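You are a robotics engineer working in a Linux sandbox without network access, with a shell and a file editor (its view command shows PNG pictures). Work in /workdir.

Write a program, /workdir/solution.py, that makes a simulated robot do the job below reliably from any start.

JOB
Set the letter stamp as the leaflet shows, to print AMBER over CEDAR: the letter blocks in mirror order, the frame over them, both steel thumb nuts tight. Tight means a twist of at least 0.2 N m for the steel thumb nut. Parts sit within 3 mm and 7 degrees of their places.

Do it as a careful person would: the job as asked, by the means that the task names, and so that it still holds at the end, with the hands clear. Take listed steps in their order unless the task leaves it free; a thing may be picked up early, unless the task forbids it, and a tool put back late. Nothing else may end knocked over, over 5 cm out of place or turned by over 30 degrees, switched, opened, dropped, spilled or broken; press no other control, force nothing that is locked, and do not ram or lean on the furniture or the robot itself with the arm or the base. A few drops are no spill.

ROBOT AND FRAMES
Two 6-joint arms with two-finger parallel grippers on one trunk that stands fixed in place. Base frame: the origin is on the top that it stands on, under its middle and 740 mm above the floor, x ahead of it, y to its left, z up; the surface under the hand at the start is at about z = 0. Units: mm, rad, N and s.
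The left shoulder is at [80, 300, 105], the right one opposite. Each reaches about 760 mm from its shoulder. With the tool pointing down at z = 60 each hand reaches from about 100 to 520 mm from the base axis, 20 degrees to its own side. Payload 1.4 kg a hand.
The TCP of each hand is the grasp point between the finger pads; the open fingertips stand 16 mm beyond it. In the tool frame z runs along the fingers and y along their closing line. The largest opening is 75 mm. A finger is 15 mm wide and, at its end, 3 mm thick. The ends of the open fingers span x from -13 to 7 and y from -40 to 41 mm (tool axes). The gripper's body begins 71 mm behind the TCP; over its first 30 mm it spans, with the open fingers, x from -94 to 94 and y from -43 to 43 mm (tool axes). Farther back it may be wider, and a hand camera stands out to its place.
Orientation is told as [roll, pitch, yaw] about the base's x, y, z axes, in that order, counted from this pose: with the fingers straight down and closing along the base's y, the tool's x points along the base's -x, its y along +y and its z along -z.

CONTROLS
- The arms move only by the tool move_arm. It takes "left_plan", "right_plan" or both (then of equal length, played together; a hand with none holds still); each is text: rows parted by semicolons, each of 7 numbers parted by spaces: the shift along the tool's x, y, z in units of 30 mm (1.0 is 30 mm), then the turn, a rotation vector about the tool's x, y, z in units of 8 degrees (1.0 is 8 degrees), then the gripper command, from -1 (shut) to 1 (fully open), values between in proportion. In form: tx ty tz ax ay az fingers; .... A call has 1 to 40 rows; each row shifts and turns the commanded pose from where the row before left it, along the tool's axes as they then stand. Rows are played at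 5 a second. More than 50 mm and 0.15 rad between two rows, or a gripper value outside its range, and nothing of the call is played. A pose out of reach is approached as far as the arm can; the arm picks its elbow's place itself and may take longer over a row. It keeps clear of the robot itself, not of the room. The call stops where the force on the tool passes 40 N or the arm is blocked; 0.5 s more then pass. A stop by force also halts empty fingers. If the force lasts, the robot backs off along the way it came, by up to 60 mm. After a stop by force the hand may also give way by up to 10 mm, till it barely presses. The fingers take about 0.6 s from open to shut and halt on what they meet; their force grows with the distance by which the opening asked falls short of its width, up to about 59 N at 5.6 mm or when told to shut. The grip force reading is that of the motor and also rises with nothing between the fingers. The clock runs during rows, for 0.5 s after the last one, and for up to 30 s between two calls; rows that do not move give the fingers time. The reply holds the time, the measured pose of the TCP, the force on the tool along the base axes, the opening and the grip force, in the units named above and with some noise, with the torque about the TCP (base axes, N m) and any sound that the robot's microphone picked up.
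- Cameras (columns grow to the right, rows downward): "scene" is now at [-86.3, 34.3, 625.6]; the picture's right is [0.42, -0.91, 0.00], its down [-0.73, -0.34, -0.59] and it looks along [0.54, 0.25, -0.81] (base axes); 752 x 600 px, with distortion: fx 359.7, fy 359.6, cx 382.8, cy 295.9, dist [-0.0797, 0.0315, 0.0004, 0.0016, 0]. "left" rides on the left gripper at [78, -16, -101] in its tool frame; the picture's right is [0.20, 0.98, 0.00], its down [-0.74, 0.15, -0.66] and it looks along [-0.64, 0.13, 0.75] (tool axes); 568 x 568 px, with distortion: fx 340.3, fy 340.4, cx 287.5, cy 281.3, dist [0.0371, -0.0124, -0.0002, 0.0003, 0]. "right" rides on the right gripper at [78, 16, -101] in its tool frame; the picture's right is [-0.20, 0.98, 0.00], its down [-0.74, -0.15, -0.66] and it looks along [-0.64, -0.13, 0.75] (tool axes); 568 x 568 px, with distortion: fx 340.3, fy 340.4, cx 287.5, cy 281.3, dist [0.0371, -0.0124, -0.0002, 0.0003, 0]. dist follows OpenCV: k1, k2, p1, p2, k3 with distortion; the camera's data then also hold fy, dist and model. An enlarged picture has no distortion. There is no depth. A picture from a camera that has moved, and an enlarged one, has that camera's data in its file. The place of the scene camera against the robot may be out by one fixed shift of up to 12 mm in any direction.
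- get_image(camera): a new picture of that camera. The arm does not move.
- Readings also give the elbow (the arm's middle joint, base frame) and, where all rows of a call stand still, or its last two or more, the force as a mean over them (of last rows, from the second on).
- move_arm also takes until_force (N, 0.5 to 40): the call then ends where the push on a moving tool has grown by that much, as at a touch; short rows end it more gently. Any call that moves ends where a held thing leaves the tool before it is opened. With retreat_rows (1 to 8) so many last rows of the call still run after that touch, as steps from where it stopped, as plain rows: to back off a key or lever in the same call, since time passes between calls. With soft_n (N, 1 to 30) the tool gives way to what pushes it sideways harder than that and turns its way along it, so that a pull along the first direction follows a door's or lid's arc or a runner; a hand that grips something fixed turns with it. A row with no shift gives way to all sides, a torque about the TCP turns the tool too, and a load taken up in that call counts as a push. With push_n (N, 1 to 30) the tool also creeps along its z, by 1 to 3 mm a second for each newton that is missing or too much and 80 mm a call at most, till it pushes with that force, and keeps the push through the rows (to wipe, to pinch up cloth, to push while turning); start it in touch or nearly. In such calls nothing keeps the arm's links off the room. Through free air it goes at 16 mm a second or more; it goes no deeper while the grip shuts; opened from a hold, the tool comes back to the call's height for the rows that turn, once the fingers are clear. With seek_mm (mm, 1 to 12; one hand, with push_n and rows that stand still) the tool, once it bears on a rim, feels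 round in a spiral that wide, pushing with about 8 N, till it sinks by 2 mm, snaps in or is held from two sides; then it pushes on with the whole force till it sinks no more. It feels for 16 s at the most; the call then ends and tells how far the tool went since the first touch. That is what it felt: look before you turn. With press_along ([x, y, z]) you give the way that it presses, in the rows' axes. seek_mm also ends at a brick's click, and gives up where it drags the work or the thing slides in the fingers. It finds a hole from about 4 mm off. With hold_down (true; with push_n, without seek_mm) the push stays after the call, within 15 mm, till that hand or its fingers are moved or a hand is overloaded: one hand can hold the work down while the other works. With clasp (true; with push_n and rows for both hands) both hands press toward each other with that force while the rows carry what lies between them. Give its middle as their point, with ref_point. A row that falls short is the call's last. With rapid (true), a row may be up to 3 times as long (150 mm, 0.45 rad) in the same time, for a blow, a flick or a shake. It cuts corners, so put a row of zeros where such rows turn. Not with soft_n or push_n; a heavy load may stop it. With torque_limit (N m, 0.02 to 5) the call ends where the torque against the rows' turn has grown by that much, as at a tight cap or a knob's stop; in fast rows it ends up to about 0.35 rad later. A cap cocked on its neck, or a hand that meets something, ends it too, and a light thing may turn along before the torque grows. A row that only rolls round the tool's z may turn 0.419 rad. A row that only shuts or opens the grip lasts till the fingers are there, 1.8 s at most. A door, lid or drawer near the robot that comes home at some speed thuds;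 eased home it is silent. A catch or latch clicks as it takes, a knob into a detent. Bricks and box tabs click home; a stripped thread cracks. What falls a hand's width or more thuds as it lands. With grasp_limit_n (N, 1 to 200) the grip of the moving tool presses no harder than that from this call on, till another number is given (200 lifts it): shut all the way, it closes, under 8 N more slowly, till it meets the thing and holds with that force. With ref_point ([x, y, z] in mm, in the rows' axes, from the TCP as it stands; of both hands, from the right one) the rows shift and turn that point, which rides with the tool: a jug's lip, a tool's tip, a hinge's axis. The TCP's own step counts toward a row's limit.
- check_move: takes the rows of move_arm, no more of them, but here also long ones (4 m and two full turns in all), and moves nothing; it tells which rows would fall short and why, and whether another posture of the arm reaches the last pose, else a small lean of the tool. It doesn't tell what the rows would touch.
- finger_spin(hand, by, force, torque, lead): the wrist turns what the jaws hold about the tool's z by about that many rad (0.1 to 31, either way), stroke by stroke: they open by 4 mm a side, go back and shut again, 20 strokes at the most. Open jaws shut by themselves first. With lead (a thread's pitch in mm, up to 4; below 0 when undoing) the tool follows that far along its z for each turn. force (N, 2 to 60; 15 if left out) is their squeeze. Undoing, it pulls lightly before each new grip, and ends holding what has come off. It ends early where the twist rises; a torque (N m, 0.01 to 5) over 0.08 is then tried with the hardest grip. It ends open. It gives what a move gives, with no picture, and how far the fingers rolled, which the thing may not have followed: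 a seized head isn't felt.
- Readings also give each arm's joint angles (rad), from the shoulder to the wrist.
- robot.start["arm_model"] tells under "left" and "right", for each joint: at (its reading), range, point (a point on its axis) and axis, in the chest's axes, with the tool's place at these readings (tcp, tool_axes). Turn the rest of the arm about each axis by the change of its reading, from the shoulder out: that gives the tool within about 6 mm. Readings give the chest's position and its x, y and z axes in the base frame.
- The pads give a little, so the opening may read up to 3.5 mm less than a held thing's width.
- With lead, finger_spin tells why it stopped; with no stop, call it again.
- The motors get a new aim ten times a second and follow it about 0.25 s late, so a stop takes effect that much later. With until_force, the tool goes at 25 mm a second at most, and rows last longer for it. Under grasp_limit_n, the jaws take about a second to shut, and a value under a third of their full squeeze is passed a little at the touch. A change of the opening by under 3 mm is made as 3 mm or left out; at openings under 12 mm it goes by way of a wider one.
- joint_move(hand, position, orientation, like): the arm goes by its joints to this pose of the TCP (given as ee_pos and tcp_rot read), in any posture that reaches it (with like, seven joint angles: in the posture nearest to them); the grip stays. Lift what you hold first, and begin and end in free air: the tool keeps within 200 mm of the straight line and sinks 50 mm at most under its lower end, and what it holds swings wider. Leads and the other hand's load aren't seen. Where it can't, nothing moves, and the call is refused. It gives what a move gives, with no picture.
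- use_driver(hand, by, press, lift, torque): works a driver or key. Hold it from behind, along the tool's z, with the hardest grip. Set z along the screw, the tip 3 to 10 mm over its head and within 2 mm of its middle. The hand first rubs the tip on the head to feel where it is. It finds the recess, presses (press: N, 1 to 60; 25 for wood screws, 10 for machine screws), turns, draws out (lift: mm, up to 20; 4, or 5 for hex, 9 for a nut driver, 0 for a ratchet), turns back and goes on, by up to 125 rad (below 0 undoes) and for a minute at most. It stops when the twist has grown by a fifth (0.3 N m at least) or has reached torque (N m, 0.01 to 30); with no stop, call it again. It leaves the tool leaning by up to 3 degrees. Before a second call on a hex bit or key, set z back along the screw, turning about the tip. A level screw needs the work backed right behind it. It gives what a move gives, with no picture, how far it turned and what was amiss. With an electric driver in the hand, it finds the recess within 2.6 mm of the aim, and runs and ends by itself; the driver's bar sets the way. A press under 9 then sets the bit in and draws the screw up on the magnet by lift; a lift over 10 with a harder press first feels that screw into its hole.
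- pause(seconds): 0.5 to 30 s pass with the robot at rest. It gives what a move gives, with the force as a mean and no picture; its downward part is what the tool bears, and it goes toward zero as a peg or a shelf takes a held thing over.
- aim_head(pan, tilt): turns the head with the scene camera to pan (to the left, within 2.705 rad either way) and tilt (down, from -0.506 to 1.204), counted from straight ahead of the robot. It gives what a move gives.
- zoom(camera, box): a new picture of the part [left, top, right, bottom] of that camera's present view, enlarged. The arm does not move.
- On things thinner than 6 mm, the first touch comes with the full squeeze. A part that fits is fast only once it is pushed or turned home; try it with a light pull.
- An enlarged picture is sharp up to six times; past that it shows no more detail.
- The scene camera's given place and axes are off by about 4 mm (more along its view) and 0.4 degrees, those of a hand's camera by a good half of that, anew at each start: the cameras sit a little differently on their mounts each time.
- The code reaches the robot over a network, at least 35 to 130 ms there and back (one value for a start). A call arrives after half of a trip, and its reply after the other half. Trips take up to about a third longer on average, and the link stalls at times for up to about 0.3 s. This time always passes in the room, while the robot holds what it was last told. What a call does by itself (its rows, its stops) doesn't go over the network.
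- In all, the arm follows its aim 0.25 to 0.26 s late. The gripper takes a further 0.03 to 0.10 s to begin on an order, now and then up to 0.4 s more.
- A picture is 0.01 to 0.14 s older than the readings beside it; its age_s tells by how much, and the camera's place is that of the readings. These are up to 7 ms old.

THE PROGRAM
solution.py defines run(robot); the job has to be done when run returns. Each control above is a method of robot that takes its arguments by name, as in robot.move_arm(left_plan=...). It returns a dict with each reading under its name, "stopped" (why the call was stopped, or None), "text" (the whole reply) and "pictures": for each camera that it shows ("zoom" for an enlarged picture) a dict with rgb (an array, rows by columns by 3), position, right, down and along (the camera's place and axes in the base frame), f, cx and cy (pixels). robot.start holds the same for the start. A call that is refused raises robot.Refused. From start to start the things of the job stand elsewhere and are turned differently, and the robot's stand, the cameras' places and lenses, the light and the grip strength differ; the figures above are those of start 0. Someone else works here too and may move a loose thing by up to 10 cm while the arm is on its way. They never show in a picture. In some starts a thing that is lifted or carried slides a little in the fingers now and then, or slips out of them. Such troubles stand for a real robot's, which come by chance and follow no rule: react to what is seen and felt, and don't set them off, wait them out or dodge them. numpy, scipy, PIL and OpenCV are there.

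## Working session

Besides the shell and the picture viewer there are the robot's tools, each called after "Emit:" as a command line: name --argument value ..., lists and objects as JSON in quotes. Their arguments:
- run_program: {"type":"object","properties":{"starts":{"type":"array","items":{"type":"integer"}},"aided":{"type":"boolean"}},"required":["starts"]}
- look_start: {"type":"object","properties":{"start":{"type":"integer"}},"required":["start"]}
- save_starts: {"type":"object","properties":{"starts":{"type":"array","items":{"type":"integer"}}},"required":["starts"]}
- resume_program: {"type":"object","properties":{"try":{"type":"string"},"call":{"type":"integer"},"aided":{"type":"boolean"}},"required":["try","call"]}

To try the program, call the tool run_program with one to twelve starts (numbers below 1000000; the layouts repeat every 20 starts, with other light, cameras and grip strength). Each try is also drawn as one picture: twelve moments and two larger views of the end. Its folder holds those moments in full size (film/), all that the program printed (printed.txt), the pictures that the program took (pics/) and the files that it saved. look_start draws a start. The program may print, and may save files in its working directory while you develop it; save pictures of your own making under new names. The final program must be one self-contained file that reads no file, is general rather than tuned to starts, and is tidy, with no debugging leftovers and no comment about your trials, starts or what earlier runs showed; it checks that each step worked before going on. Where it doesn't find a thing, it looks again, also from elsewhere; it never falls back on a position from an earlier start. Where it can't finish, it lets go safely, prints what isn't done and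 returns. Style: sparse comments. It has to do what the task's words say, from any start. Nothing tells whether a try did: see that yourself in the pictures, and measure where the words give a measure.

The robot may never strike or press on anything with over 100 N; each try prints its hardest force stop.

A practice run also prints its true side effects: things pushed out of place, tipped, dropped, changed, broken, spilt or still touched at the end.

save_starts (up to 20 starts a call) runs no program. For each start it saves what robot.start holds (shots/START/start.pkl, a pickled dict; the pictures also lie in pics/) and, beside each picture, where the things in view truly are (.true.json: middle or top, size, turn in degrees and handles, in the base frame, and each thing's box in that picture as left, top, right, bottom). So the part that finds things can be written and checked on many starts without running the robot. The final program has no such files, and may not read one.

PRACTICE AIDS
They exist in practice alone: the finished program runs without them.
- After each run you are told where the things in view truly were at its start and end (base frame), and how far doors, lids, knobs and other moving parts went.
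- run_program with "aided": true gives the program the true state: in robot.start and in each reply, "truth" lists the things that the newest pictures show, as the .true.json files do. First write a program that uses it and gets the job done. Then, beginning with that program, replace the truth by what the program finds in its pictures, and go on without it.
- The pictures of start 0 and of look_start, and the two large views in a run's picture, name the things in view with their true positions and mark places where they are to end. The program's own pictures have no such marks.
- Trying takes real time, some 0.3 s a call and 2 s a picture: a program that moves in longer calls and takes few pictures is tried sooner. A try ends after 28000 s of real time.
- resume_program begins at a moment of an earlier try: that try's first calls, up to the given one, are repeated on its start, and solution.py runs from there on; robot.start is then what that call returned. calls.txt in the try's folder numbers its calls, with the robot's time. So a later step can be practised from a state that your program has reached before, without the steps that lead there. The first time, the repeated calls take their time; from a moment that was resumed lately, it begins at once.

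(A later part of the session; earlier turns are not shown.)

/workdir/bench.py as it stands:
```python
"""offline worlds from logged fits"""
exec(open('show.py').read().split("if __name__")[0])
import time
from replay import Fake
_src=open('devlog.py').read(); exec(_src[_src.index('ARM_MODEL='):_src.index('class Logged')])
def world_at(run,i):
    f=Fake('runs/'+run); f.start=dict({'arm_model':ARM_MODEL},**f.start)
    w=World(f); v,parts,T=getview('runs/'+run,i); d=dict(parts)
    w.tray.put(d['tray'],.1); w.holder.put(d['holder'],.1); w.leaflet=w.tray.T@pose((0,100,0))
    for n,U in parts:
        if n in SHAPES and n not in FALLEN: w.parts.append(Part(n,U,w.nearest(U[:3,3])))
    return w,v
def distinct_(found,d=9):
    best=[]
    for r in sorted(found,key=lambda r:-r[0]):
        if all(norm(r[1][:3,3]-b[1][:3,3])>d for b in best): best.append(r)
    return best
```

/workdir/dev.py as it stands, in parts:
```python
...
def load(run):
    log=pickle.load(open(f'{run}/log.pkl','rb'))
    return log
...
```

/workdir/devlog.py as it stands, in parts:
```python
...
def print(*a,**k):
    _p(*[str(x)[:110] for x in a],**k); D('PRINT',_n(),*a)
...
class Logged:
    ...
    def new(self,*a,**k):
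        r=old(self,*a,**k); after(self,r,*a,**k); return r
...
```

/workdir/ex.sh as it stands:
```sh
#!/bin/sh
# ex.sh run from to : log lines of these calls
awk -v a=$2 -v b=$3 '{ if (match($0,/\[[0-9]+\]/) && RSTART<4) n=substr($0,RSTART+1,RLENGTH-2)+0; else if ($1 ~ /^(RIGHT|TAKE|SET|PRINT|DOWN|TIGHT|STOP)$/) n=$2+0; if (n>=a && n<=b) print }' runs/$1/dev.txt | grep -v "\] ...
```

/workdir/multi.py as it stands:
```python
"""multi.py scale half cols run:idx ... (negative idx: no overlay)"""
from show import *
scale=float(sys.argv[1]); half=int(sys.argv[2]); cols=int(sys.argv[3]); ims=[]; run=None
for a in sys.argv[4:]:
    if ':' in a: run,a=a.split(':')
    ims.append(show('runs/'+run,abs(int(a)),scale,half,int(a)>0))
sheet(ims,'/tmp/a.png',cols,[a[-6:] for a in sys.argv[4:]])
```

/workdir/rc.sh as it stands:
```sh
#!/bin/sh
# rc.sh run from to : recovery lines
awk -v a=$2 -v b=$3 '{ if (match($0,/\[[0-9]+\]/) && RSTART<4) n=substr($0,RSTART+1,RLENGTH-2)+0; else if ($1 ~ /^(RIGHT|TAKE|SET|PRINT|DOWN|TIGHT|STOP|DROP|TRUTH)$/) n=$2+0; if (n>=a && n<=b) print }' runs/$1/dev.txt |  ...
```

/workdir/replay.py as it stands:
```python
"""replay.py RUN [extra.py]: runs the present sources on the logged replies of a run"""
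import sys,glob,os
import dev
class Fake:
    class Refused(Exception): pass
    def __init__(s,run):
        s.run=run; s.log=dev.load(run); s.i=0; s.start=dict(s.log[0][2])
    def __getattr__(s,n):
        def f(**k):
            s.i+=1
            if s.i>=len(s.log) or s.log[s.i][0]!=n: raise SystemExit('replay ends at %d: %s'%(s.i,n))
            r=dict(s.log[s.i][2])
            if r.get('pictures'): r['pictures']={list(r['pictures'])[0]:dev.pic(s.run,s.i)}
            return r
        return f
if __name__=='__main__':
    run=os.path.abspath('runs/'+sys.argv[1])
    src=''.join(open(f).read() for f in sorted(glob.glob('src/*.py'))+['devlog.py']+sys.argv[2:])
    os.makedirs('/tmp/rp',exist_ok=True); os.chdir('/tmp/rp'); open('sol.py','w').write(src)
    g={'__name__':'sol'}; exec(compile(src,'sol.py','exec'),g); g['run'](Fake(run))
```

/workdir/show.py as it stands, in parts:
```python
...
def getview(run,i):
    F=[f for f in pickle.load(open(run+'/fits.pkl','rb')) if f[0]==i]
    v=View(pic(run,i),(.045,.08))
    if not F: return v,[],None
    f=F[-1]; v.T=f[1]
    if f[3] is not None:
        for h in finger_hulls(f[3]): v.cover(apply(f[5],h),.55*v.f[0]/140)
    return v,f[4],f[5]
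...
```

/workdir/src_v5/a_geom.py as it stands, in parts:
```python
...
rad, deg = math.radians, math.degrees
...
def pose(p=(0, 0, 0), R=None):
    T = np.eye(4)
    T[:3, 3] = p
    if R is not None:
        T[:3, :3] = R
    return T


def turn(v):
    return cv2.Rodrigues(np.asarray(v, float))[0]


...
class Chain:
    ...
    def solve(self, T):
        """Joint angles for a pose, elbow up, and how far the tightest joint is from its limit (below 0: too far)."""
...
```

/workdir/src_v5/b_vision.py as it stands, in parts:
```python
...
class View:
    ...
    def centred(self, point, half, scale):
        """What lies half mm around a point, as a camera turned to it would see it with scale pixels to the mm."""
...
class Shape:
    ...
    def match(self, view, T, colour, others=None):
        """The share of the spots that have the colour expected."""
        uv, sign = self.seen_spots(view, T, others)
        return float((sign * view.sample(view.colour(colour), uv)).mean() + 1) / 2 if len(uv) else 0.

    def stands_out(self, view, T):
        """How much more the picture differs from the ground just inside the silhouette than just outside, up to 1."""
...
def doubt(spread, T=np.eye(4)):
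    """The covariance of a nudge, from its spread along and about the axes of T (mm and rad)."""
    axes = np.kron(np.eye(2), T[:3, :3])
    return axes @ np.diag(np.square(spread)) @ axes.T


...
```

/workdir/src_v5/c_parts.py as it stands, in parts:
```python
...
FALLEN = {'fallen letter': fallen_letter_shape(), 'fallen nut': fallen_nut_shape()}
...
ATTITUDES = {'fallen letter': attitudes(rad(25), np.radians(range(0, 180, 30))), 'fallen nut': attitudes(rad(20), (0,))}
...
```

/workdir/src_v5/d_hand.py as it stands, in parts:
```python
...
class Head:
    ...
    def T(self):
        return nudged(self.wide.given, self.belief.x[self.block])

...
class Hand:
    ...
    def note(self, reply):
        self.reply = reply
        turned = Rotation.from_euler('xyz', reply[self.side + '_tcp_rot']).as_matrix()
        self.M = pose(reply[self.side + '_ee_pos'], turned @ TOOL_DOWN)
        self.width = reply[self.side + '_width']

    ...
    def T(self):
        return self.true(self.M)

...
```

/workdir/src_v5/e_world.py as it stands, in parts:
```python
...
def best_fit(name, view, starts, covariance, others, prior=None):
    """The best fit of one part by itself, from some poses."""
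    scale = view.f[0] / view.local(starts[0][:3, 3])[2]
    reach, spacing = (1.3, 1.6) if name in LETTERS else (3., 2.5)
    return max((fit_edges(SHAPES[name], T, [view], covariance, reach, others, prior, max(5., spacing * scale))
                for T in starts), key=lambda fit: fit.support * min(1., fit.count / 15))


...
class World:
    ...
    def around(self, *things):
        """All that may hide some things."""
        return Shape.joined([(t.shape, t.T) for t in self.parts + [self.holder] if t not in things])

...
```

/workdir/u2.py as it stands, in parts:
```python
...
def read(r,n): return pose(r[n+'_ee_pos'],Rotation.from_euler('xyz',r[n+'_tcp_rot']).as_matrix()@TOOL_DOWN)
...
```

```bash
cd /workdir && ./rc.sh 037_start21 0 2000 | head -90
```

```text
DROP 29 R [195.73 -48.35 43]
PRINT 29 the right hand stopped: forced drop
 [41] tumbled FL 1.34 (([191, -42, 30]), 64)
TRUTH 42 [('ter r', [204, -44, 27], 132, 58)]
RIGHT 42 FL right cost 11.6 w 15 phi -50 pick [ 0.25 0.01 -0] put [-0.69 0. -0] at [160. 120. 13] tilt 6
 [47] tumbled FL 1.27 (([193, -43, 28]), 63)
RIGHT 47 FL right cost 11.5 w 15 phi -50 pick [ 0.23 -0. -0] put [-0.69 0. -0] at [160. 120. 13] tilt 6
TAKE 47 FL right lean 50
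 [70] touch [0.2 0.6 0.2 1.5 1.4 2.6 3.8 4.5 6]
TRUTH 91 []
SET 113 R
DROP 124 E [ 389.08 -182.32 53]
PRINT 124 the right hand stopped: forced drop
TRUTH 141 []
SET 163 E
DROP 176 B [178.05 -22.87 50]
PRINT 176 the right hand stopped: forced drop
 [188] tumbled FL 1.29 (([289, 33, 7]), 88)
TRUTH 189 [('ter b', [304, 33, 7], 4, 90)]
RIGHT 189 FL right cost 31.8 w 20 phi -80 pick [ 0.13 0.02 -0] put [ 0.24 0. -0] at [ 190. -120. 7] tilt 94
 [194] tumbled FL 1.31 (([290, 32, 6]), 96)
RIGHT 194 FL left cost 30.6 w 20 phi -90 pick [ 0.1 -0.04 -0] put [ 0. 0. -1] at [130. -90. 6] tilt 90
TAKE 194 FL left lean 90
 [213] touch [-0.1 1. 0.6 6]
 [229] tumbled FL 1.41 (([130, -90, 9]), 89)
TRUTH 230 [('ter b', [145, -92, 7], -59, 90)]
RIGHT 230 FL right cost 14.3 w 15 phi -60 pick [ 0.48 0.02 -0] put [-0.69 -0. -0] at [160. -90. 13] tilt 16
 [235] tumbled FL 1.33 (([131, -90, 8]), 91)
RIGHT 235 FL right cost 14.9 w 15 phi -60 pick [ 0.51 -0.04 -0] put [-0.69 -0. -0] at [ 280. -120. 13] tilt 16
TAKE 235 FL right lean 60
 [265] touch [1. 0.7 1.5 0.7 1. 1.2 1.4 3.7 3.8 5]
TRUTH 285 []
 STOP 290 None clock: 744.0 | left_ee_pos: [253, 353, 163] | left_tcp_rot: [0, -0, 0] | left_wrist_force: [0, 0, 0] | left_to
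PRINT 290 the right hand stopped: out of reach
TRUTH 307 []
PRINT 312 the letter B is not where it was
TRUTH 326 []
RIGHT 326 FL right cost 4.4 w 15 phi 0 pick [-0. -0. -1] put [ 0. 0. -1] at [280. -90. 12] tilt 0
 [330] tumbled FL 1.18 (([ 283, -119, 13]), 2)
RIGHT 330 FL right cost 1.5 w 15 phi 5 pick [ 0.07 0.03 -1 ] put [ 0. 0. -1] at [280. -90. 13] tilt 5
TAKE 330 FL right lean 5
 [347] touch [1.3 1. 1.3 1. 0.8 3.1 6]
TRUTH 367 []
SET 388 B
DROP 401 M [298.91 -19.26 52]
PRINT 401 the right hand stopped: forced drop
 [413] tumbled FL 1.36 (([272, -3, 8]), 93)
TRUTH 414 [('ter m', [285, -3, 7], -172, 90)]
RIGHT 414 FL left cost 32.7 w 20 phi 85 pick [-0.13 -0. -0] put [-0.24 0. -0] at [280. 0. 8] tilt 99
 [419] tumbled FL 1.31 (([274, -3, 7]), 89)
RIGHT 419 FL left cost 28.3 w 20 phi 90 pick [ 0.02 -0.01 -1 ] put [ 0. 0. -1] at [280. 0. 6] tilt 90
TAKE 419 FL left lean 90
 [436] touch [-0.3 0. 0. 1.8 2.9 5 ]
 [451] tumbled FL 1.28 (([277, 1, 10]), 93)
TRUTH 452 [('ter m', [291, 3, 7], 121, 90)]
RIGHT 452 FL right cost 16.4 w 15 phi -60 pick [ 0.54 -0.04 -0] put [-0.69 0. -0] at [370. -30. 20] tilt 16
 [457] tumbled FL 1.44 (([279, 1.3 , 9]), 94)
RIGHT 457 FL left cost 49.8 w 20 phi 95 pick [ 0.01 -0.5 -0] put [-0. 0. -1] at [280. 0. 7] tilt 95
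TAKE 457 FL left lean 95
PRINT 459 the FL is not where it was
 [471] tumbled FL 1.27 (([276.1 , 2, 10]), 92)
TRUTH 472 [('ter m', [291, 3, 7], 121, 90)]
RIGHT 472 FL right cost 15.5 w 15 phi -60 pick [ 0.54 -0.04 -0] put [-0.69 0. -0] at [370. -30. 20] tilt 16
 [477] tumbled FL 1.36 (([279, 1, 9]), 94)
RIGHT 477 FL left cost 50.8 w 20 phi 90 pick [-0.07 -0.47 -0] put [-0.24 0. -0] at [280. 0. 8] tilt 104
TAKE 477 FL left lean 90
PRINT 479 the FL is not where it was
 [491] tumbled FL 1.28 (([279, 2, 10]), 92)
TRUTH 492 [('ter m', [291, 3, 7], 121, 90)]
RIGHT 492 FL right cost 16.3 w 15 phi -60 pick [ 0.53 -0.02 -0] put [-0.69 0. -0] at [250. 30. 13] tilt 16
 [497] tumbled FL 1.33 (([280, 1.5 , 8]), 94)
RIGHT 497 FL left cost 55.7 w 20 phi 85 pick [-0.15 -0.48 -0] put [-0.24 0. -0] at [280. 0. 8] tilt 99
TAKE 497 FL left lean 85
PRINT 499 the FL is not where it was
 [511] tumbled FL 1.26 (([277, 2, 10]), 93)
TRUTH 512 [('ter m', [291, 3, 7], 121, 90)]
RIGHT 512 FL right cost 22.6 w 15 phi -60 pick [ 0.55 -0.05 -0] put [-0.69 0. -0] at [370. -30. 20] tilt 16
 [517] tumbled FL 1.34 (([280, 1, 8]), 95)
RIGHT 517 FL left cost 41.3 w 20 phi 95 pick [ 0. -0.38 -0] put [-0. -0. -1] at [280. 0. 7] tilt 95
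TAKE 517 FL left lean 95
 [541] touch [0.3 0.9 0.1 0.6 2.8 5]
 [556] tumbled FL 1.28 (([274, 3, 10]), 93)
TRUTH 557 [('ter m', [289, 4, 7], 121, 90)]
RIGHT 557 FL right cost 17.9 w 15 phi -60 pick [ 0.54 -0.04 -0] put [-0.69 0. -0] at [130. -60. 13] tilt 16
 [562] tumbled FL 1.41 (([277, 5, 9]), 77)
RIGHT 562 FL right cost 7.3 w 15 phi -50 pick [ 0.46 -0.05 -0] put [-0.69 0. -0] at [130. -60. 13] tilt 6
TAKE 562 FL right lean 50
 [590] touch [1.2 0.8 1.5 1.9 4. 4.5 6]
 [608] tumbled FL 1.02 (([453, 8, 20 ]), 126)
TRUTH 609 []
```

```bash
cd /workdir && ./rc.sh 037_start33 0 2000 | grep -v "^RIGHT\|touch" | cut -c1-90 | head -120
```

```text
DROP 25 A [344.23 70.46 53]
PRINT 25 the left hand stopped: forced drop
 [37] tumbled FL 1.52 (([333, 85, 19]), 100)
 [37] tumbled FL 1.48 (([338, 86, 12]), 103)
TRUTH 38 [('ter a', [332, 86, 15], 89, 100)]
 [43] tumbled FL 1.39 (([353, 119, 15]), 82)
TAKE 43 FL left lean 50
 STOP 51 stopped in row 10 (left hand): the force on the tool passed its limit at 50 N 
PRINT 51 the left hand stopped: stopped in row 10 (left hand): the force on the tool passe
 [63] tumbled FL 1.5 (([337.5 , 86.1 , 19]), 100)
 [63] tumbled FL 1.41 (([341, 86, 13]), 99)
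TRUTH 64 [('ter a', [332, 86, 15], 89, 100)]
 [69] tumbled FL 1.4 (([356, 119, 15]), 82)
TAKE 69 FL left lean 45
 STOP 71 stopped in row 14 (left hand): the force on the tool passed its limit at 43 N 
PRINT 71 the left hand stopped: stopped in row 14 (left hand): the force on the tool passe
 [83] tumbled FL 1.49 (([338, 86, 19 ]), 101)
 [83] tumbled FL 1.45 (([342, 87, 13]), 101)
TRUTH 84 [('ter a', [332, 86, 15], 89, 100)]
 STOP 85 None clock: 260.3 | left_ee_pos: [336, 218, 163] | left_tcp_rot: [-0, 0, -1] | le
PRINT 85 the left hand stopped: out of reach
 [97] tumbled FL 1.5 (([338, 86, 19]), 100)
 [97] tumbled FL 1.45 (([344, 87, 12]), 103)
TRUTH 98 [('ter a', [332, 86, 15], 89, 100)]
 [103] tumbled FL 1.39 (([357, 119, 15]), 82)
TAKE 103 FL left lean 60
 [143] tumbled FL 1.51 (([339, 85, 19]), 100)
 [143] tumbled FL 1.38 (([347.5 , 87, 10]), 114)
TRUTH 144 [('ter a', [332, 86, 15], 89, 100)]
 [149] tumbled FL 1.43 (([342, 86, 16]), 100)
TAKE 149 FL left lean 95
 [181] tumbled FL 1.48 (([190, 92, 9]), 106)
TRUTH 182 [('ter a', [179, 90, 9], 91, 100)]
 [187] tumbled FL 1.39 (([189, 91, 11]), 99)
TAKE 187 FL left lean 70
TRUTH 219 []
SET 247 R
SET 274 E
SET 320 B
DROP 346 M [302.33 25.56 47]
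PRINT 346 the right hand stopped: forced drop
 [358] tumbled FL 1.06 (([308, 17, 19]), 79)
 [358] tumbled FL 1.05 (([297, 18, 37]), 29)
TRUTH 359 [('ter m', [305, 21, 21], -16, 35)]
 [364] tumbled FL 1.13 (([309, 19, 21]), 38)
TAKE 364 FL right lean 25
TRUTH 404 []
SET 446 M
SET 481 A
DROP 513 C [281.89 46.7 47]
PRINT 513 the left hand stopped: forced drop
 [525] tumbled FL 1.26 (([279, 53, 31]), 79)
TRUTH 526 [('ter c', [275, 54, 28], 90, 78)]
 [531] tumbled FL 1.42 (([281, 54, 29]), 76)
TAKE 531 FL left lean 70
 [562] tumbled FL 1.39 (([191, 92, 8]), 92)
TRUTH 563 [('ter c', [186, 91, 7], 2, 90)]
 [568] tumbled FL 1.3 (([193, 92, 7]), 89)
TAKE 568 FL left lean 60
TRUTH 609 []
SET 644 C
DROP 672 E [383.56 -92.4 50]
PRINT 672 the right hand stopped: forced drop
TRUTH 685 []
SET 714 E
DROP 744 D [294.87 1.29 50 ]
PRINT 744 the right hand stopped: forced drop
 [756] tumbled FL 1.21 (([308.9 , -6, 22]), 36)
 [756] tumbled FL 1.12 (([312, -7, 15]), 39)
TRUTH 757 [('ter d', [310, -2, 17], 84, 43)]
 [761] tumbled FL 1.12 (([310, -6.8 , 19]), 44)
TAKE 761 FL right lean 45
TRUTH 797 []
SET 820 D
DROP 851 A [275.87 -1.3 45]
PRINT 851 the left hand stopped: forced drop
 [863] tumbled FL 1.23 (([271, -15, 32]), 91)
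TRUTH 864 [('ter a', [272, -15, 28], -14, 90)]
 [868] tumbled FL 1.37 (([273.5 , -16, 29]), 94)
TAKE 868 FL right lean 90
 [900] tumbled FL 1.27 (([192, 87, 8]), 107)
TRUTH 901 [('ter a', [188, 85, 7], 154, 90)]
 [905] tumbled FL 1.32 (([192, 87, 11]), 92)
TAKE 905 FL left lean 85
PRINT 920 the left hand does not get to its place
 [932] tumbled FL 1.37 (([190, 86, 8]), 94)
TRUTH 933 [('ter a', [188, 85, 7], 154, 90)]
 [938] tumbled FL 1.2 (([190, 86, 9]), 76)
TAKE 938 FL left lean 70
PRINT 940 the FL is not where it was
 [952] tumbled FL 1.31 (([193, 87, 8 ]), 99)
TRUTH 953 [('ter a', [188, 85, 7], 154, 90)]
 [958] tumbled FL 1.27 (([192, 86, 11]), 78)
TAKE 958 FL left lean 70
PRINT 960 the FL is not where it was
 [972] tumbled FL 1.26 (([192, 87, 8]), 98)
TRUTH 973 [('ter a', [188, 85, 7], 154, 90)]
 [978] tumbled FL 1.3 (([192, 86, 11]), 77)
TAKE 978 FL left lean 60
PRINT 980 the FL is not where it was
 [992] tumbled FL 1.36 (([190, 85, 8 ]), 94)
TRUTH 993 [('ter a', [188, 85, 7], 154, 90)]
 [998] tumbled FL 1.35 (([192, 85, 10]), 94)
TAKE 998 FL left lean 80
PRINT 1013 the left hand does not get to its place
 [1025] tumbled FL 1.31 (([192, 86, 8]), 93)
 [1028] tumbled FL 1.36 (([192, 86, 7]), 92)
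TRUTH 1029 [('ter a', [188, 85, 7], 154, 90)]
 [1034] tumbled FL 1.27 (([191, 86, 9]), 78)
TAKE 1034 FL left lean 70
PRINT 1036 the FL is not where it was
 [1048] tumbled FL 1.34 (([191, 85, 8]), 94)
 [1051] tumbled FL 1.37 (([191, 86.1 , 7]), 93)
 [1060] tumbled FL 1.13 (([338, 231, 14 ]), 11)
TRUTH 1061 [('ter a', [188, 85, 7], 154, 90)]
 [1065] tumbled FL 0 None
PRINT 1065 the FL is not where it was
 [1077] tumbled FL 1.4 (([190, 86.5 , 8 ]), 92)
 [1080] tumbled FL 1.33 (([190, 86, 7]), 94)
 [1091] tumbled FL 1.3 (([191, 87, 10]), 107)
```

```bash
cd /workdir && cat > /tmp/s2.py <<'EOF'
import dev,sys
for a in sys.argv[1:]:
    run,i=a.split(':'); log=dev.load('runs/'+run); n,k,r=log[int(i)]; side='left' if 'left_plan' in k else 'right'
    p=log[int(i)-1][2]
    j=int(i)-1
    while side+'_ee_pos' not in log[j][2]: j-=1
    p=log[j][2]
    print(a,side,'rows',k[side+'_plan'].count(';')+1,'\n from',p[side+'_ee_pos'],p[side+'_tcp_rot'],p[side+'_joint angles'],'\n to  ',r[side+'_ee_pos'],r[side+'_tcp_rot'],r[side+'_joint angles'],r[side+'_wrist_force'])
    print('  ',[l[:330] for l in r['text'].split('\n') if 'reach' in l or 'stopped' in l])
EOF
./py /tmp/s2.py 037_start20:168 037_start21:290 037_start33:85 037_start33:51 037_start33:71; ./ex.sh 037_start33 43 52; ./ex.sh 037_start33 69 72;  ./ex.sh 037_start21 285 291
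```

```text
037_start20:168 left rows 21 
 from [143.3, 151.3, 72.2] [0.026, 0.045, -2.374] [1.337, -0.314, 0.0, 2.307, 1.148, 1.625, -1.037] 
 to   [135.7, 144.3, 72.3] [0.038, 0.485, -2.616] [1.705, -0.08, 0.0, 2.293, 1.211, 1.972, -0.862] [0.4, 1.5, -1.7]
   ["left hand out of reach, approached as far as the arm can: row 8 (row 8: the arm would meet the robot's body; short by 1.0 mm and 0.052 rad)"]
037_start21:290 right rows 40 
 from [294.5, -110.7, 50.0] [0.005, -0.073, 0.529] [0.663, 0.248, 0.0, 1.838, 0.984, 1.576, 0.133] 
 to   [295.4, -112.4, 54.4] [0.043, -0.043, 2.843] [0.792, 0.117, 0.0, 1.981, 1.105, 1.552, -2.054] [1.8, 1.3, 0.4]
   ['right hand out of reach, approached as far as the arm can: row 27 (row 27: joint 6 at its end (1 is at the shoulder); short by 2.0 mm and 0.105 rad)']
037_start33:85 left rows 40 
 from [250.2, 349.9, 171.6] [0.03, -0.068, 0.274] [-0.237, -0.164, 0.0, 1.782, 1.457, 1.604, 0.037] 
 to   [336.0, 218.3, 163.4] [-0.047, 0.003, -1.498] [0.412, 0.18, 0.0, 1.478, 1.527, 1.552, -1.086] [-2.4, 1.3, -1.6]
   ['left hand out of reach, approached as far as the arm can: row 21 (row 21: joint 4 at its end (1 is at the shoulder); short by 14.0 mm and 0.14 rad)']
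037_start33:51 left rows 11 
 from [346.5, 131.1, 47.0] [0.059, 0.553, 1.597] [0.15, 0.206, 0.0, 2.121, 0.775, 1.016, 1.742] 
 to   [349.7, 130.3, 52.7] [0.091, 0.546, 1.611] [0.15, 0.225, 0.0, 2.066, 0.84, 1.018, 1.738] [-2.2, 1.5, 17.5]
   ['stopped in row 10 (left hand): the force on the tool passed its limit at 50 N (the readings are from after the stop); the commanded pose is now the measured one']
037_start33:71 left rows 15 
 from [344.2, 133.1, 67.2] [-0.028, 0.665, 1.452] [0.101, 0.202, 0.0, 2.098, 0.82, 0.906, 1.571] 
 to   [353.1, 129.0, 71.8] [-0.009, 0.743, 1.562] [0.089, 0.188, 0.0, 2.147, 0.721, 0.831, 1.688] [1.2, 1.0, 5.2]
   ['stopped in row 14 (left hand): the force on the tool passed its limit at 43 N (the readings are from after the stop); the commanded pose is now the measured one']
 [43] sight left tray [0.53, 0.11, -0.36, -0.04, 0.16, 0.03]), 0.91, 280) 0.1
 [43] tumbled fallen letter 1.39 [353.04, 119.52, 15.73]), 82)
RIGHT 43 fallen letter left cost 15.8 w 15 phi -50 pick [0.53 -0. -0.85] put [-0.69 0. -0.72] at [190. 90. 13.25] tilt 6
TAKE 43 fallen letter left lean 50
 [46] sight left tray [-1.24, -3.49, -2.55, 0.13, 0.89, -0.25]), 0.98, 224) 0.1
 [46] find fallen letter [0.37 -0.46 0.21 1.06 1.1 -0.96] 0.1
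 [48] sight left tray [-2.44, -0.83, -4.37, 0.08, 0.73, -0.22]), 0.98, 216) 0.2
 [48] find fallen letter [-0.12 -0.03 0.08 0.59 -0.93 0.47] 0.1
 [50] sight left tray [-3.01, -0.14, -3.23, 0.11, 0.56, -0.09]), 0.96, 218) 0.2
 [50] find fallen letter [0.08 -0.01 0.16 0.24 1.41 -0.93] 0.1
 STOP 51 stopped in row 10 (left hand): the force on the tool passed its limit at 50 N 
PRINT 51 Looking again: the left hand stopped: stopped in row 10 (left hand): the force on the tool passed its limit at 50 N 
 [69] sight left tray [-1.02, -0.82, -0.23, -0.05, 0.15, -0.16]), 0.92, 259) 0.1
 [69] tumbled fallen letter 1.4 [356.58, 119.48, 15.71]), 82)
RIGHT 69 fallen letter left cost 15.6 w 15 phi -45 pick [0.6 -0. -0.8] put [-0.62 0. -0.79] at [190. 120. 13.34] tilt 7
TAKE 69 fallen letter left lean 45
 STOP 71 stopped in row 14 (left hand): the force on the tool passed its limit at 43 N 
PRINT 71 Looking again: the left hand stopped: stopped in row 14 (left hand): the force on the tool passed its limit at 43 N 
 [287] sight right tray [-1.68, -0.38, -0.75, 0.17, 0.02, -0.03]), 0.93, 286) 0.1
TAKE 287 B right lean 0
 [289] sight right tray [-0.19, 0.22, -0.45, 0.14, 0.04, 0.1 ]), 0.96, 153) 0.1
 [289] find B [0.19 0.32 0. 0. 0. -179.87] 0.4
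 STOP 290 None clock: 744.0 | left_ee_pos: [253.0, 353.7, 163.0] | left_tcp_rot: [0.0, -0.101, 0.258] | left_wrist_force: [0.0, 0.
PRINT 290 Looking again: the right hand stopped: out of reach
```

```bash
cd /workdir && ./py multi.py 0.7 0 3 037_start33:50 62 940 037_start21:459 289 037_start36:59
```

```text
(no output)
```

View /tmp/a.png

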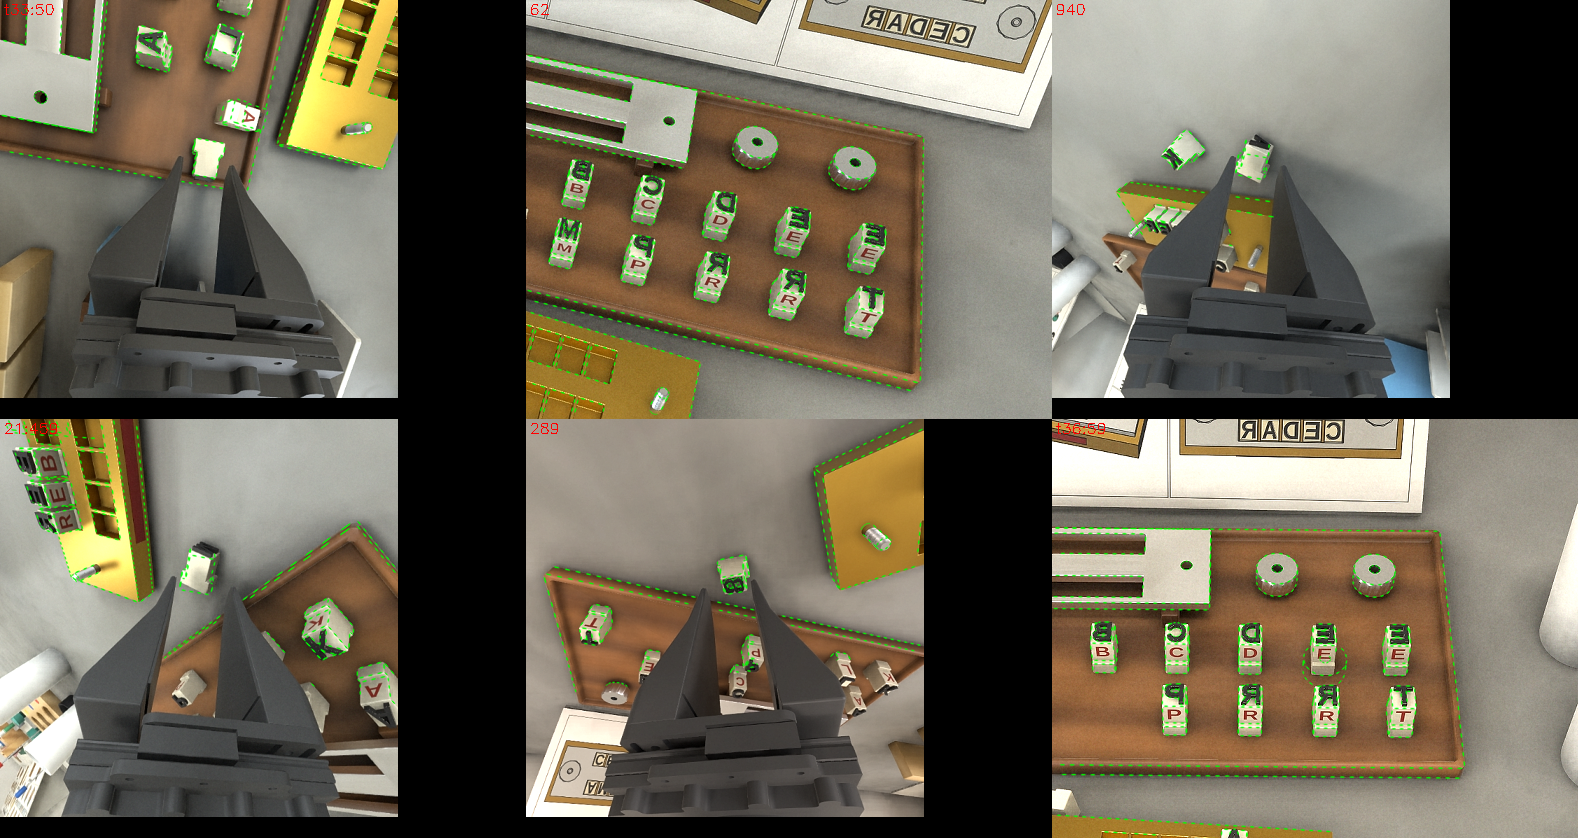

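```bash
cd /workdir && ./ex.sh 037_start36 56 78 400 | grep -v "sight\|seat" | cut -c1-420 | awk 'NR<=4 || /survey/'; grep -h "gather" runs/03[4-7]*/dev.txt | awk '{s=$3; n=gsub(/n/,"n",s); if (n>2) print FILENAME, $0}' | head; ./py multi.py 1 0 2 037_start36:58 60
```

```text
 [58] gather AfLABPKC {'letter': 7, 'nut': 2}
 [59] gather AfLABPKCnnnRDREET {'letter': 1}
 [60] gather AfLABPKCnnnRDREET {'letter': 1}
 [61] gather AfLABPKCnnnRDREET {'letter': 1}
 survey A(268.5,-13.9,12.0,-94) frame(467.8,78.3,18.2,90) L(366.1,103.0,6.2,-91) A(410.0,144.8,6.2,-91) B(409.8,60.7,6.2,-91) P(365.9,18.9,6.2,-90) K(366.2,145.0,6.2,-91) C(409.7,18.6,6.2,-91) nut(467.6,-97.9,6.2,0) nut(467.8,-39.7,6.2,-0) nut(399.4,-65.9,6.2,-0) R(365.7,-23.1,6.2,-90) D(409.5,-23.3,6.2,-90) R(365.5,-65.2,6.2,-90) E(409.2,-107.5,6.2,-90) E(409.4,-65.4,6.2,-90) T(365.4,-107.3,6.2,-
-   [59] gather AfLABPKCnnnRDREET {'letter': 1}
-   [60] gather AfLABPKCnnnRDREET {'letter': 1}
-   [61] gather AfLABPKCnnnRDREET {'letter': 1}
-   [62] gather AfLABPKCnnnRDREET {'letter': 1}
-   [63] gather AfLABPKCnnnRDREET {'letter': 1}
-   [64] gather AfLABPKCnnnRDREET {'letter': 1}
-   [65] gather AfLABPKCnnnRDREET {'letter': 1}
-   [66] gather AfLABPKCnnnRDREET {'letter': 1}
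-   [67] gather AfLABPKCnnnRDREET {'letter': 1}
-   [68] gather AfLABPKCnnnRDREET {'letter': 1}
```

View /tmp/a.png

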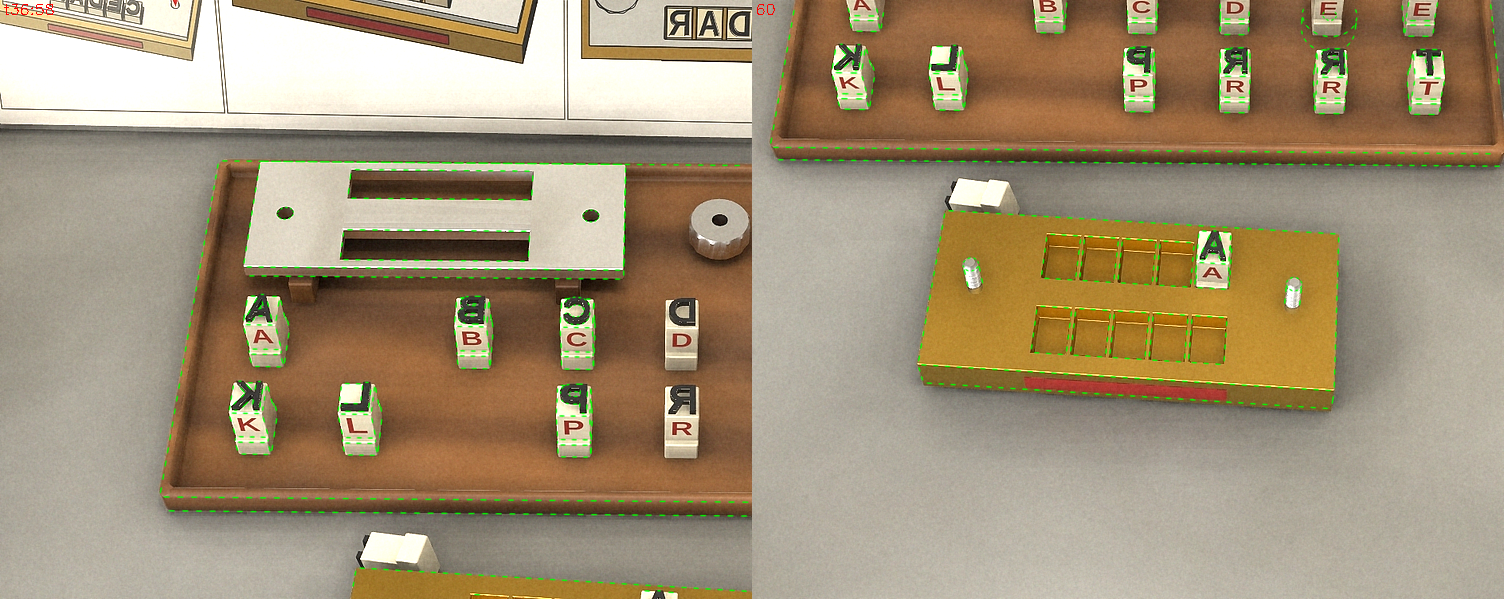

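```bash
cd /workdir && ./ex.sh 037_start33 905 920 | cut -c1-100; cat > /tmp/z20.py <<'EOF'
exec(open('bench.py').read())
w,_=world_at('037_start36',77); name='fallen letter'; shape=FALLEN[name]
for i in (58,60):
    view=getview('runs/037_start36',i)[0]; others=w.around(); middle=np.array([306,86,9.]); near=view.centred(middle,40,1.5)
    res=[]
    for R in ATTITUDES[name]:
        if abs(R[2,2])>.35: continue
        f=best_fit(name,view,[pose(middle,R)],doubt((2,2,.5,.2,.2,.2)),others); f=best_fit(name,view,[f.T],doubt((2,2,.5,.2,.2,.2)),others)
        res.append((round(f.support,2),f.count,round(shape.match(view,f.T,'cream',others),2),round(shape.stands_out(near,f.T),2),f.T[:3,3].round(),f.T[:3,2].round(2)))
    for r in sorted(res,key=lambda r:-r[0])[:3]: print(i,r)
EOF
./py /tmp/z20.py; cat show.py | head -30
```

```text
 [905] sight left holder [0.59, 0.25, 0.18, -0.02, 0.1 , 0.12]), 0.91, 198) 0.1
 [905] tumbled fallen letter 1.32 [192.03, 87.16, 11.82]), 92)
RIGHT 905 fallen letter left cost 47.7 w 20 phi 85 pick [-0.11 -0.5 -0.86] put [-0.24 0. -0.97] at [
TAKE 905 fallen letter left lean 85
 [907] sight left holder [-1.93, -0.36, -0.56, -0.01, 0.09, -0.03]), 0.82, 110) 0.2
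 [907] find fallen letter [-3.83 1.72 -0.39 2.76 -1.02 1.09] 0.1
 [909] sight left holder [0.03, 0.03, -0.18, 0. , 0.05, 0.08]), 0.8, 100) 0.2
 [909] find fallen letter [-0.51 0.27 -0.14 4.11 -1.08 -0.17] 0.1
 [911] sight left holder [-0.62, -0.51, 0.1 , -0.07, 0.04, -0.05]), 0.79, 100) 0.2
 [911] find fallen letter [-0.15 -0.25 -0.03 2.37 0.35 0.18] 0.1
 [913] sight left holder [0.56, 0.28, -0.03, -0.01, -0.01, 0.06]), 0.81, 97) 0.2
 [913] find fallen letter [0.26 -0.18 -0.09 2.61 -1.21 0.58] 0.1
 [915] sight left holder [-0.88, -0.62, -0.28, -0.1 , 0.15, -0.04]), 0.8, 108) 0.2
 [915] find fallen letter [0.35 -0.6 -0.13 2.16 -1.67 -0.12] 0.1
 [917] sight left holder [0.69, 0.46, -0.03, -0.02, -0. , 0.05]), 0.8, 105) 0.2
 [917] find fallen letter [0.68 0.15 0.05 2.11 -4.77 -2.06] 0.1
 [919] sight left holder [-0.12, -0.01, 0.15, -0.02, 0. , -0. ]), 0.81, 98) 0.2
 [919] find fallen letter [-0.18 -0.02 -0.02 1.62 -2.24 -0.25] 0.1
PRINT 920 Looking again: the left hand does not get to its place
58 (0.99, 43, 0.58, 0.26, array([306.,  85.,   9.]), array([ 0.24,  0.96, -0.16]))
58 (0.99, 43, 0.58, 0.26, array([306.,  85.,   9.]), array([ 0.24,  0.96, -0.15]))
58 (0.99, 43, 0.58, 0.27, array([306.,  85.,   9.]), array([ 0.25,  0.96, -0.16]))
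60 (0.99, 43, 0.57, 0.16, array([306.,  85.,   9.]), array([ 0.25,  0.95, -0.16]))
60 (0.98, 43, 0.57, 0.14, array([306.,  85.,   9.]), array([ 0.25,  0.96, -0.16]))
60 (0.98, 43, 0.57, 0.16, array([306.,  85.,   9.]), array([ 0.25,  0.95, -0.16]))
"""show.py run out scale half  idx... : overlays round the fingertips"""
import sys
exec(''.join(open(f).read() for f in sorted(__import__('glob').glob('src/*.py'))))
from dev import *
def shape_of(n):
    n=n.lstrip('*'); return dict(SHAPES,holder=HOLDER,tray=TRAY)[n]
def getview(run,i):
    F=[f for f in pickle.load(open(run+'/fits.pkl','rb')) if f[0]==i]
    v=View(pic(run,i),(.045,.08))
    if not F: return v,[],None
    f=F[-1]; v.T=f[1]
    if f[3] is not None:
        for h in finger_hulls(f[3]): v.cover(apply(f[5],h),.55*v.f[0]/140)
    return v,f[4],f[5]
def show(run,i,scale,half,over=True,gain=1.3):
    v,parts,T=getview(run,i); v.rgb=pic(run,i)['rgb'].astype(np.float32)*gain
    items=[(shape_of(n),U,Shape.joined([(shape_of(m),W) for m,W in parts if W is not U and m!=n[1:] and not m.startswith("*")])) for n,U in parts if "*"+n not in dict(parts)]
    im=draw(v,items if over else [],scale)
    if half and T is not None:
        u,w=v.project(apply(T,(0,0,20))); u,w=int(u*scale),int(w*scale); h=int(half*scale)
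        im=im[max(0,w-h):w+h,max(0,u-h):u+h]
    return im
if __name__=='__main__':
    run=sys.argv[1]; scale=float(sys.argv[2]); half=int(sys.argv[3]); I=sys.argv[4:]
    sheet([show('runs/'+run,abs(int(i)),scale,half,int(i)>0) for i in I],'/tmp/a.png',3 if len(I)!=4 else 2,I)
```

```bash
cd /workdir && cat > /tmp/z21.py <<'EOF'
exec(open('bench.py').read())
run,i=sys.argv[1].split(':'); i=int(i); log=load('runs/'+run); w=World(Fake('runs/'+run))
n,k,r=log[i]; side='left' if 'left_plan' in k else 'right'; h=w.hands[side=='right']
j=i-1
while side+'_ee_pos' not in log[j][2]: j-=1
h.note(log[j][2]); M=h.M
for a,row in enumerate(k[side+'_plan'].split(';')):
    v=np.array(row.split(),float); M=M@pose(v[:3]*30,turn(v[3:6]*rad(8))); q,m=h.chain.solve(M)
    if a%2==0: print(a+1,M[:3,3].round(),q.round(2),round(m,2))
EOF
./py /tmp/z21.py 037_start33:85
```

```text
1 [256. 346. 171.] [-0.2  -0.14  1.76  1.46  1.6  -0.01] 0.08
3 [267. 337. 171.] [-0.13 -0.1   1.73  1.46  1.6  -0.12] 0.08
5 [280. 325. 170.] [-0.05 -0.05  1.69  1.47  1.59 -0.25] 0.07
7 [295. 308. 169.] [ 0.05  0.01  1.64  1.47  1.58 -0.4 ] 0.06
9 [306. 292. 168.] [ 0.13  0.05  1.6   1.48  1.58 -0.53] 0.05
11 [313. 281. 168.] [ 0.18  0.08  1.58  1.49  1.57 -0.63] 0.04
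13 [320. 268. 167.] [ 0.23  0.1   1.55  1.5   1.57 -0.73] 0.03
15 [326. 254. 167.] [ 0.29  0.13  1.52  1.51  1.56 -0.83] 0.02
17 [332. 240. 166.] [ 0.34  0.16  1.49  1.52  1.56 -0.93] 0.01
19 [337. 225. 166.] [ 0.38  0.18  1.47  1.53  1.55 -1.04] 0.0
21 [342. 204. 165.] [ 0.45  0.21  1.43  1.55  1.54 -1.18] -0.02
23 [346. 178. 164.] [ 0.53  0.22  1.42  1.53  1.54 -1.36] 0.0
25 [348. 155. 164.] [ 0.58  0.25  1.38  1.55  1.53 -1.51] -0.02
27 [348. 134. 163.] [ 0.63  0.28  1.35  1.57  1.53 -1.64] -0.03
29 [347. 125. 153.] [ 0.66  0.28  1.39  1.53  1.52 -1.7 ] 0.0
31 [345. 126. 120.] [ 0.65  0.3   1.5   1.44  1.52 -1.7 ] 0.09
33 [344. 126.  94.] [ 0.65  0.3   1.6   1.34  1.52 -1.7 ] 0.2
35 [344. 127.  96.] [ 0.67  0.3   1.6   1.34  1.56 -1.66] 0.2
37 [344. 127.  95.] [ 0.67  0.3   1.6   1.34  1.54 -1.68] 0.2
39 [344. 126.  94.] [ 0.65  0.3   1.6   1.34  1.52 -1.7 ] 0.2
```

```bash
cd /workdir && grep "survey" runs/037_start21/dev.txt | grep -o " B([^)]*)" | tr '\n' ' '; ./ex.sh 037_start21 277 330 | grep "gather\|find" | cut -c1-70; ./py multi.py 1.6 70 4 037_start21:-289 -312 289 312; cp /tmp/a.png /tmp/b.png; ./py multi.py 1 0 1 037_start21:-279; python -c "
from PIL import Image
a=Image.open('/tmp/a.png'); b=Image.open('/tmp/b.png'); c=Image.new('RGB',(max(a.width,b.width),a.height+b.height)); c.paste(a,(0,0)); c.paste(b,(0,a.height)); c.save('/tmp/a.png')"
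```

```text
 B(395.3,-33.7,6.2,-86)  B(392.0,-34.2,6.2,-87)  B(390.8,-33.8,6.2,-87)  B(392.4,-34.3,6.2,-87)  B(284.7,-119.1,0.0,30)  B(282.5,-119.5,0.0,30)  B(282.8,-94.7,0.0,-180)  B(173.7,-23.8,12.0,131)  B(174.3,-24.2,12.0,131)  B(173.4,-23.9,12.0,131)  B(176.5,-23.6,12.0,131)  B(174.2,-23.5,12.0,131)  B(173.2,-23.8,12.0,131)  B(176.9,-22.1,12.0,131)  B(174.7,-23.6,12.0,131)  B(174.1,-21.9,12.0,131)  B(175.9,-23.0,12.0,131)  B(174.4,-23.3,12.0,131)  B(177.3,-23.1,12.0,131)  B(174.6,-22.8,12.0,131)  B(174.1,-23.3,12.0,131)  B(177.4,-23.3,12.0,131)  B(174.5,-23.3,12.0,131)  B(174.1,-23.6,12.0,131)  B(177.3,-23.2,12.0,131)  B(175.7,-23.1,12.0,131)  B(174.6,-23.4,12.0,131)  [278] gather REfLAAPCKM {'letter': 5, 'nut': 2}
 [279] gather REfLAAPCKMnnDTE {'letter': 2}
 [280] gather REfLAAPCKMnnDTEBL {'letter': 1}
 [281] gather REfLAAPCKMnnDTEBL {'letter': 1}
 [282] gather REfLAAPCKMnnDTEBL {'letter': 1}
 [283] gather REfLAAPCKMnnDTEBL {'letter': 1}
 [284] gather REfLAAPCKMnnDTEBLR {}
 [289] find B [0.19 0.32 0. 0. 0. -179.87] 0.4
 [300] gather REfLPAKACM {'letter': 5, 'nut': 2}
 [301] gather REfLPAKACMnnDTE {'letter': 2}
 [302] gather REfLPAKACMnnDTEBLLLLLL {'letter': 1}
 [303] gather REfLPAKACMnnDTEBLLLLLL {'letter': 1}
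 [304] gather REfLPAKACMnnDTEBLLLLLL {'letter': 1}
 [305] gather REfLPAKACMnnDTEBLLLLLL {'letter': 1}
 [306] gather REfLPAKACMnnDTEBLLLLLLRL {}
 [323] gather REfLPKAAMC {'letter': 5, 'nut': 2}
 [324] gather REfLPKAAMCnnTDE {'letter': 2}
 [325] gather REfLPKAAMCnnTDE?LL {'letter': 1}
```

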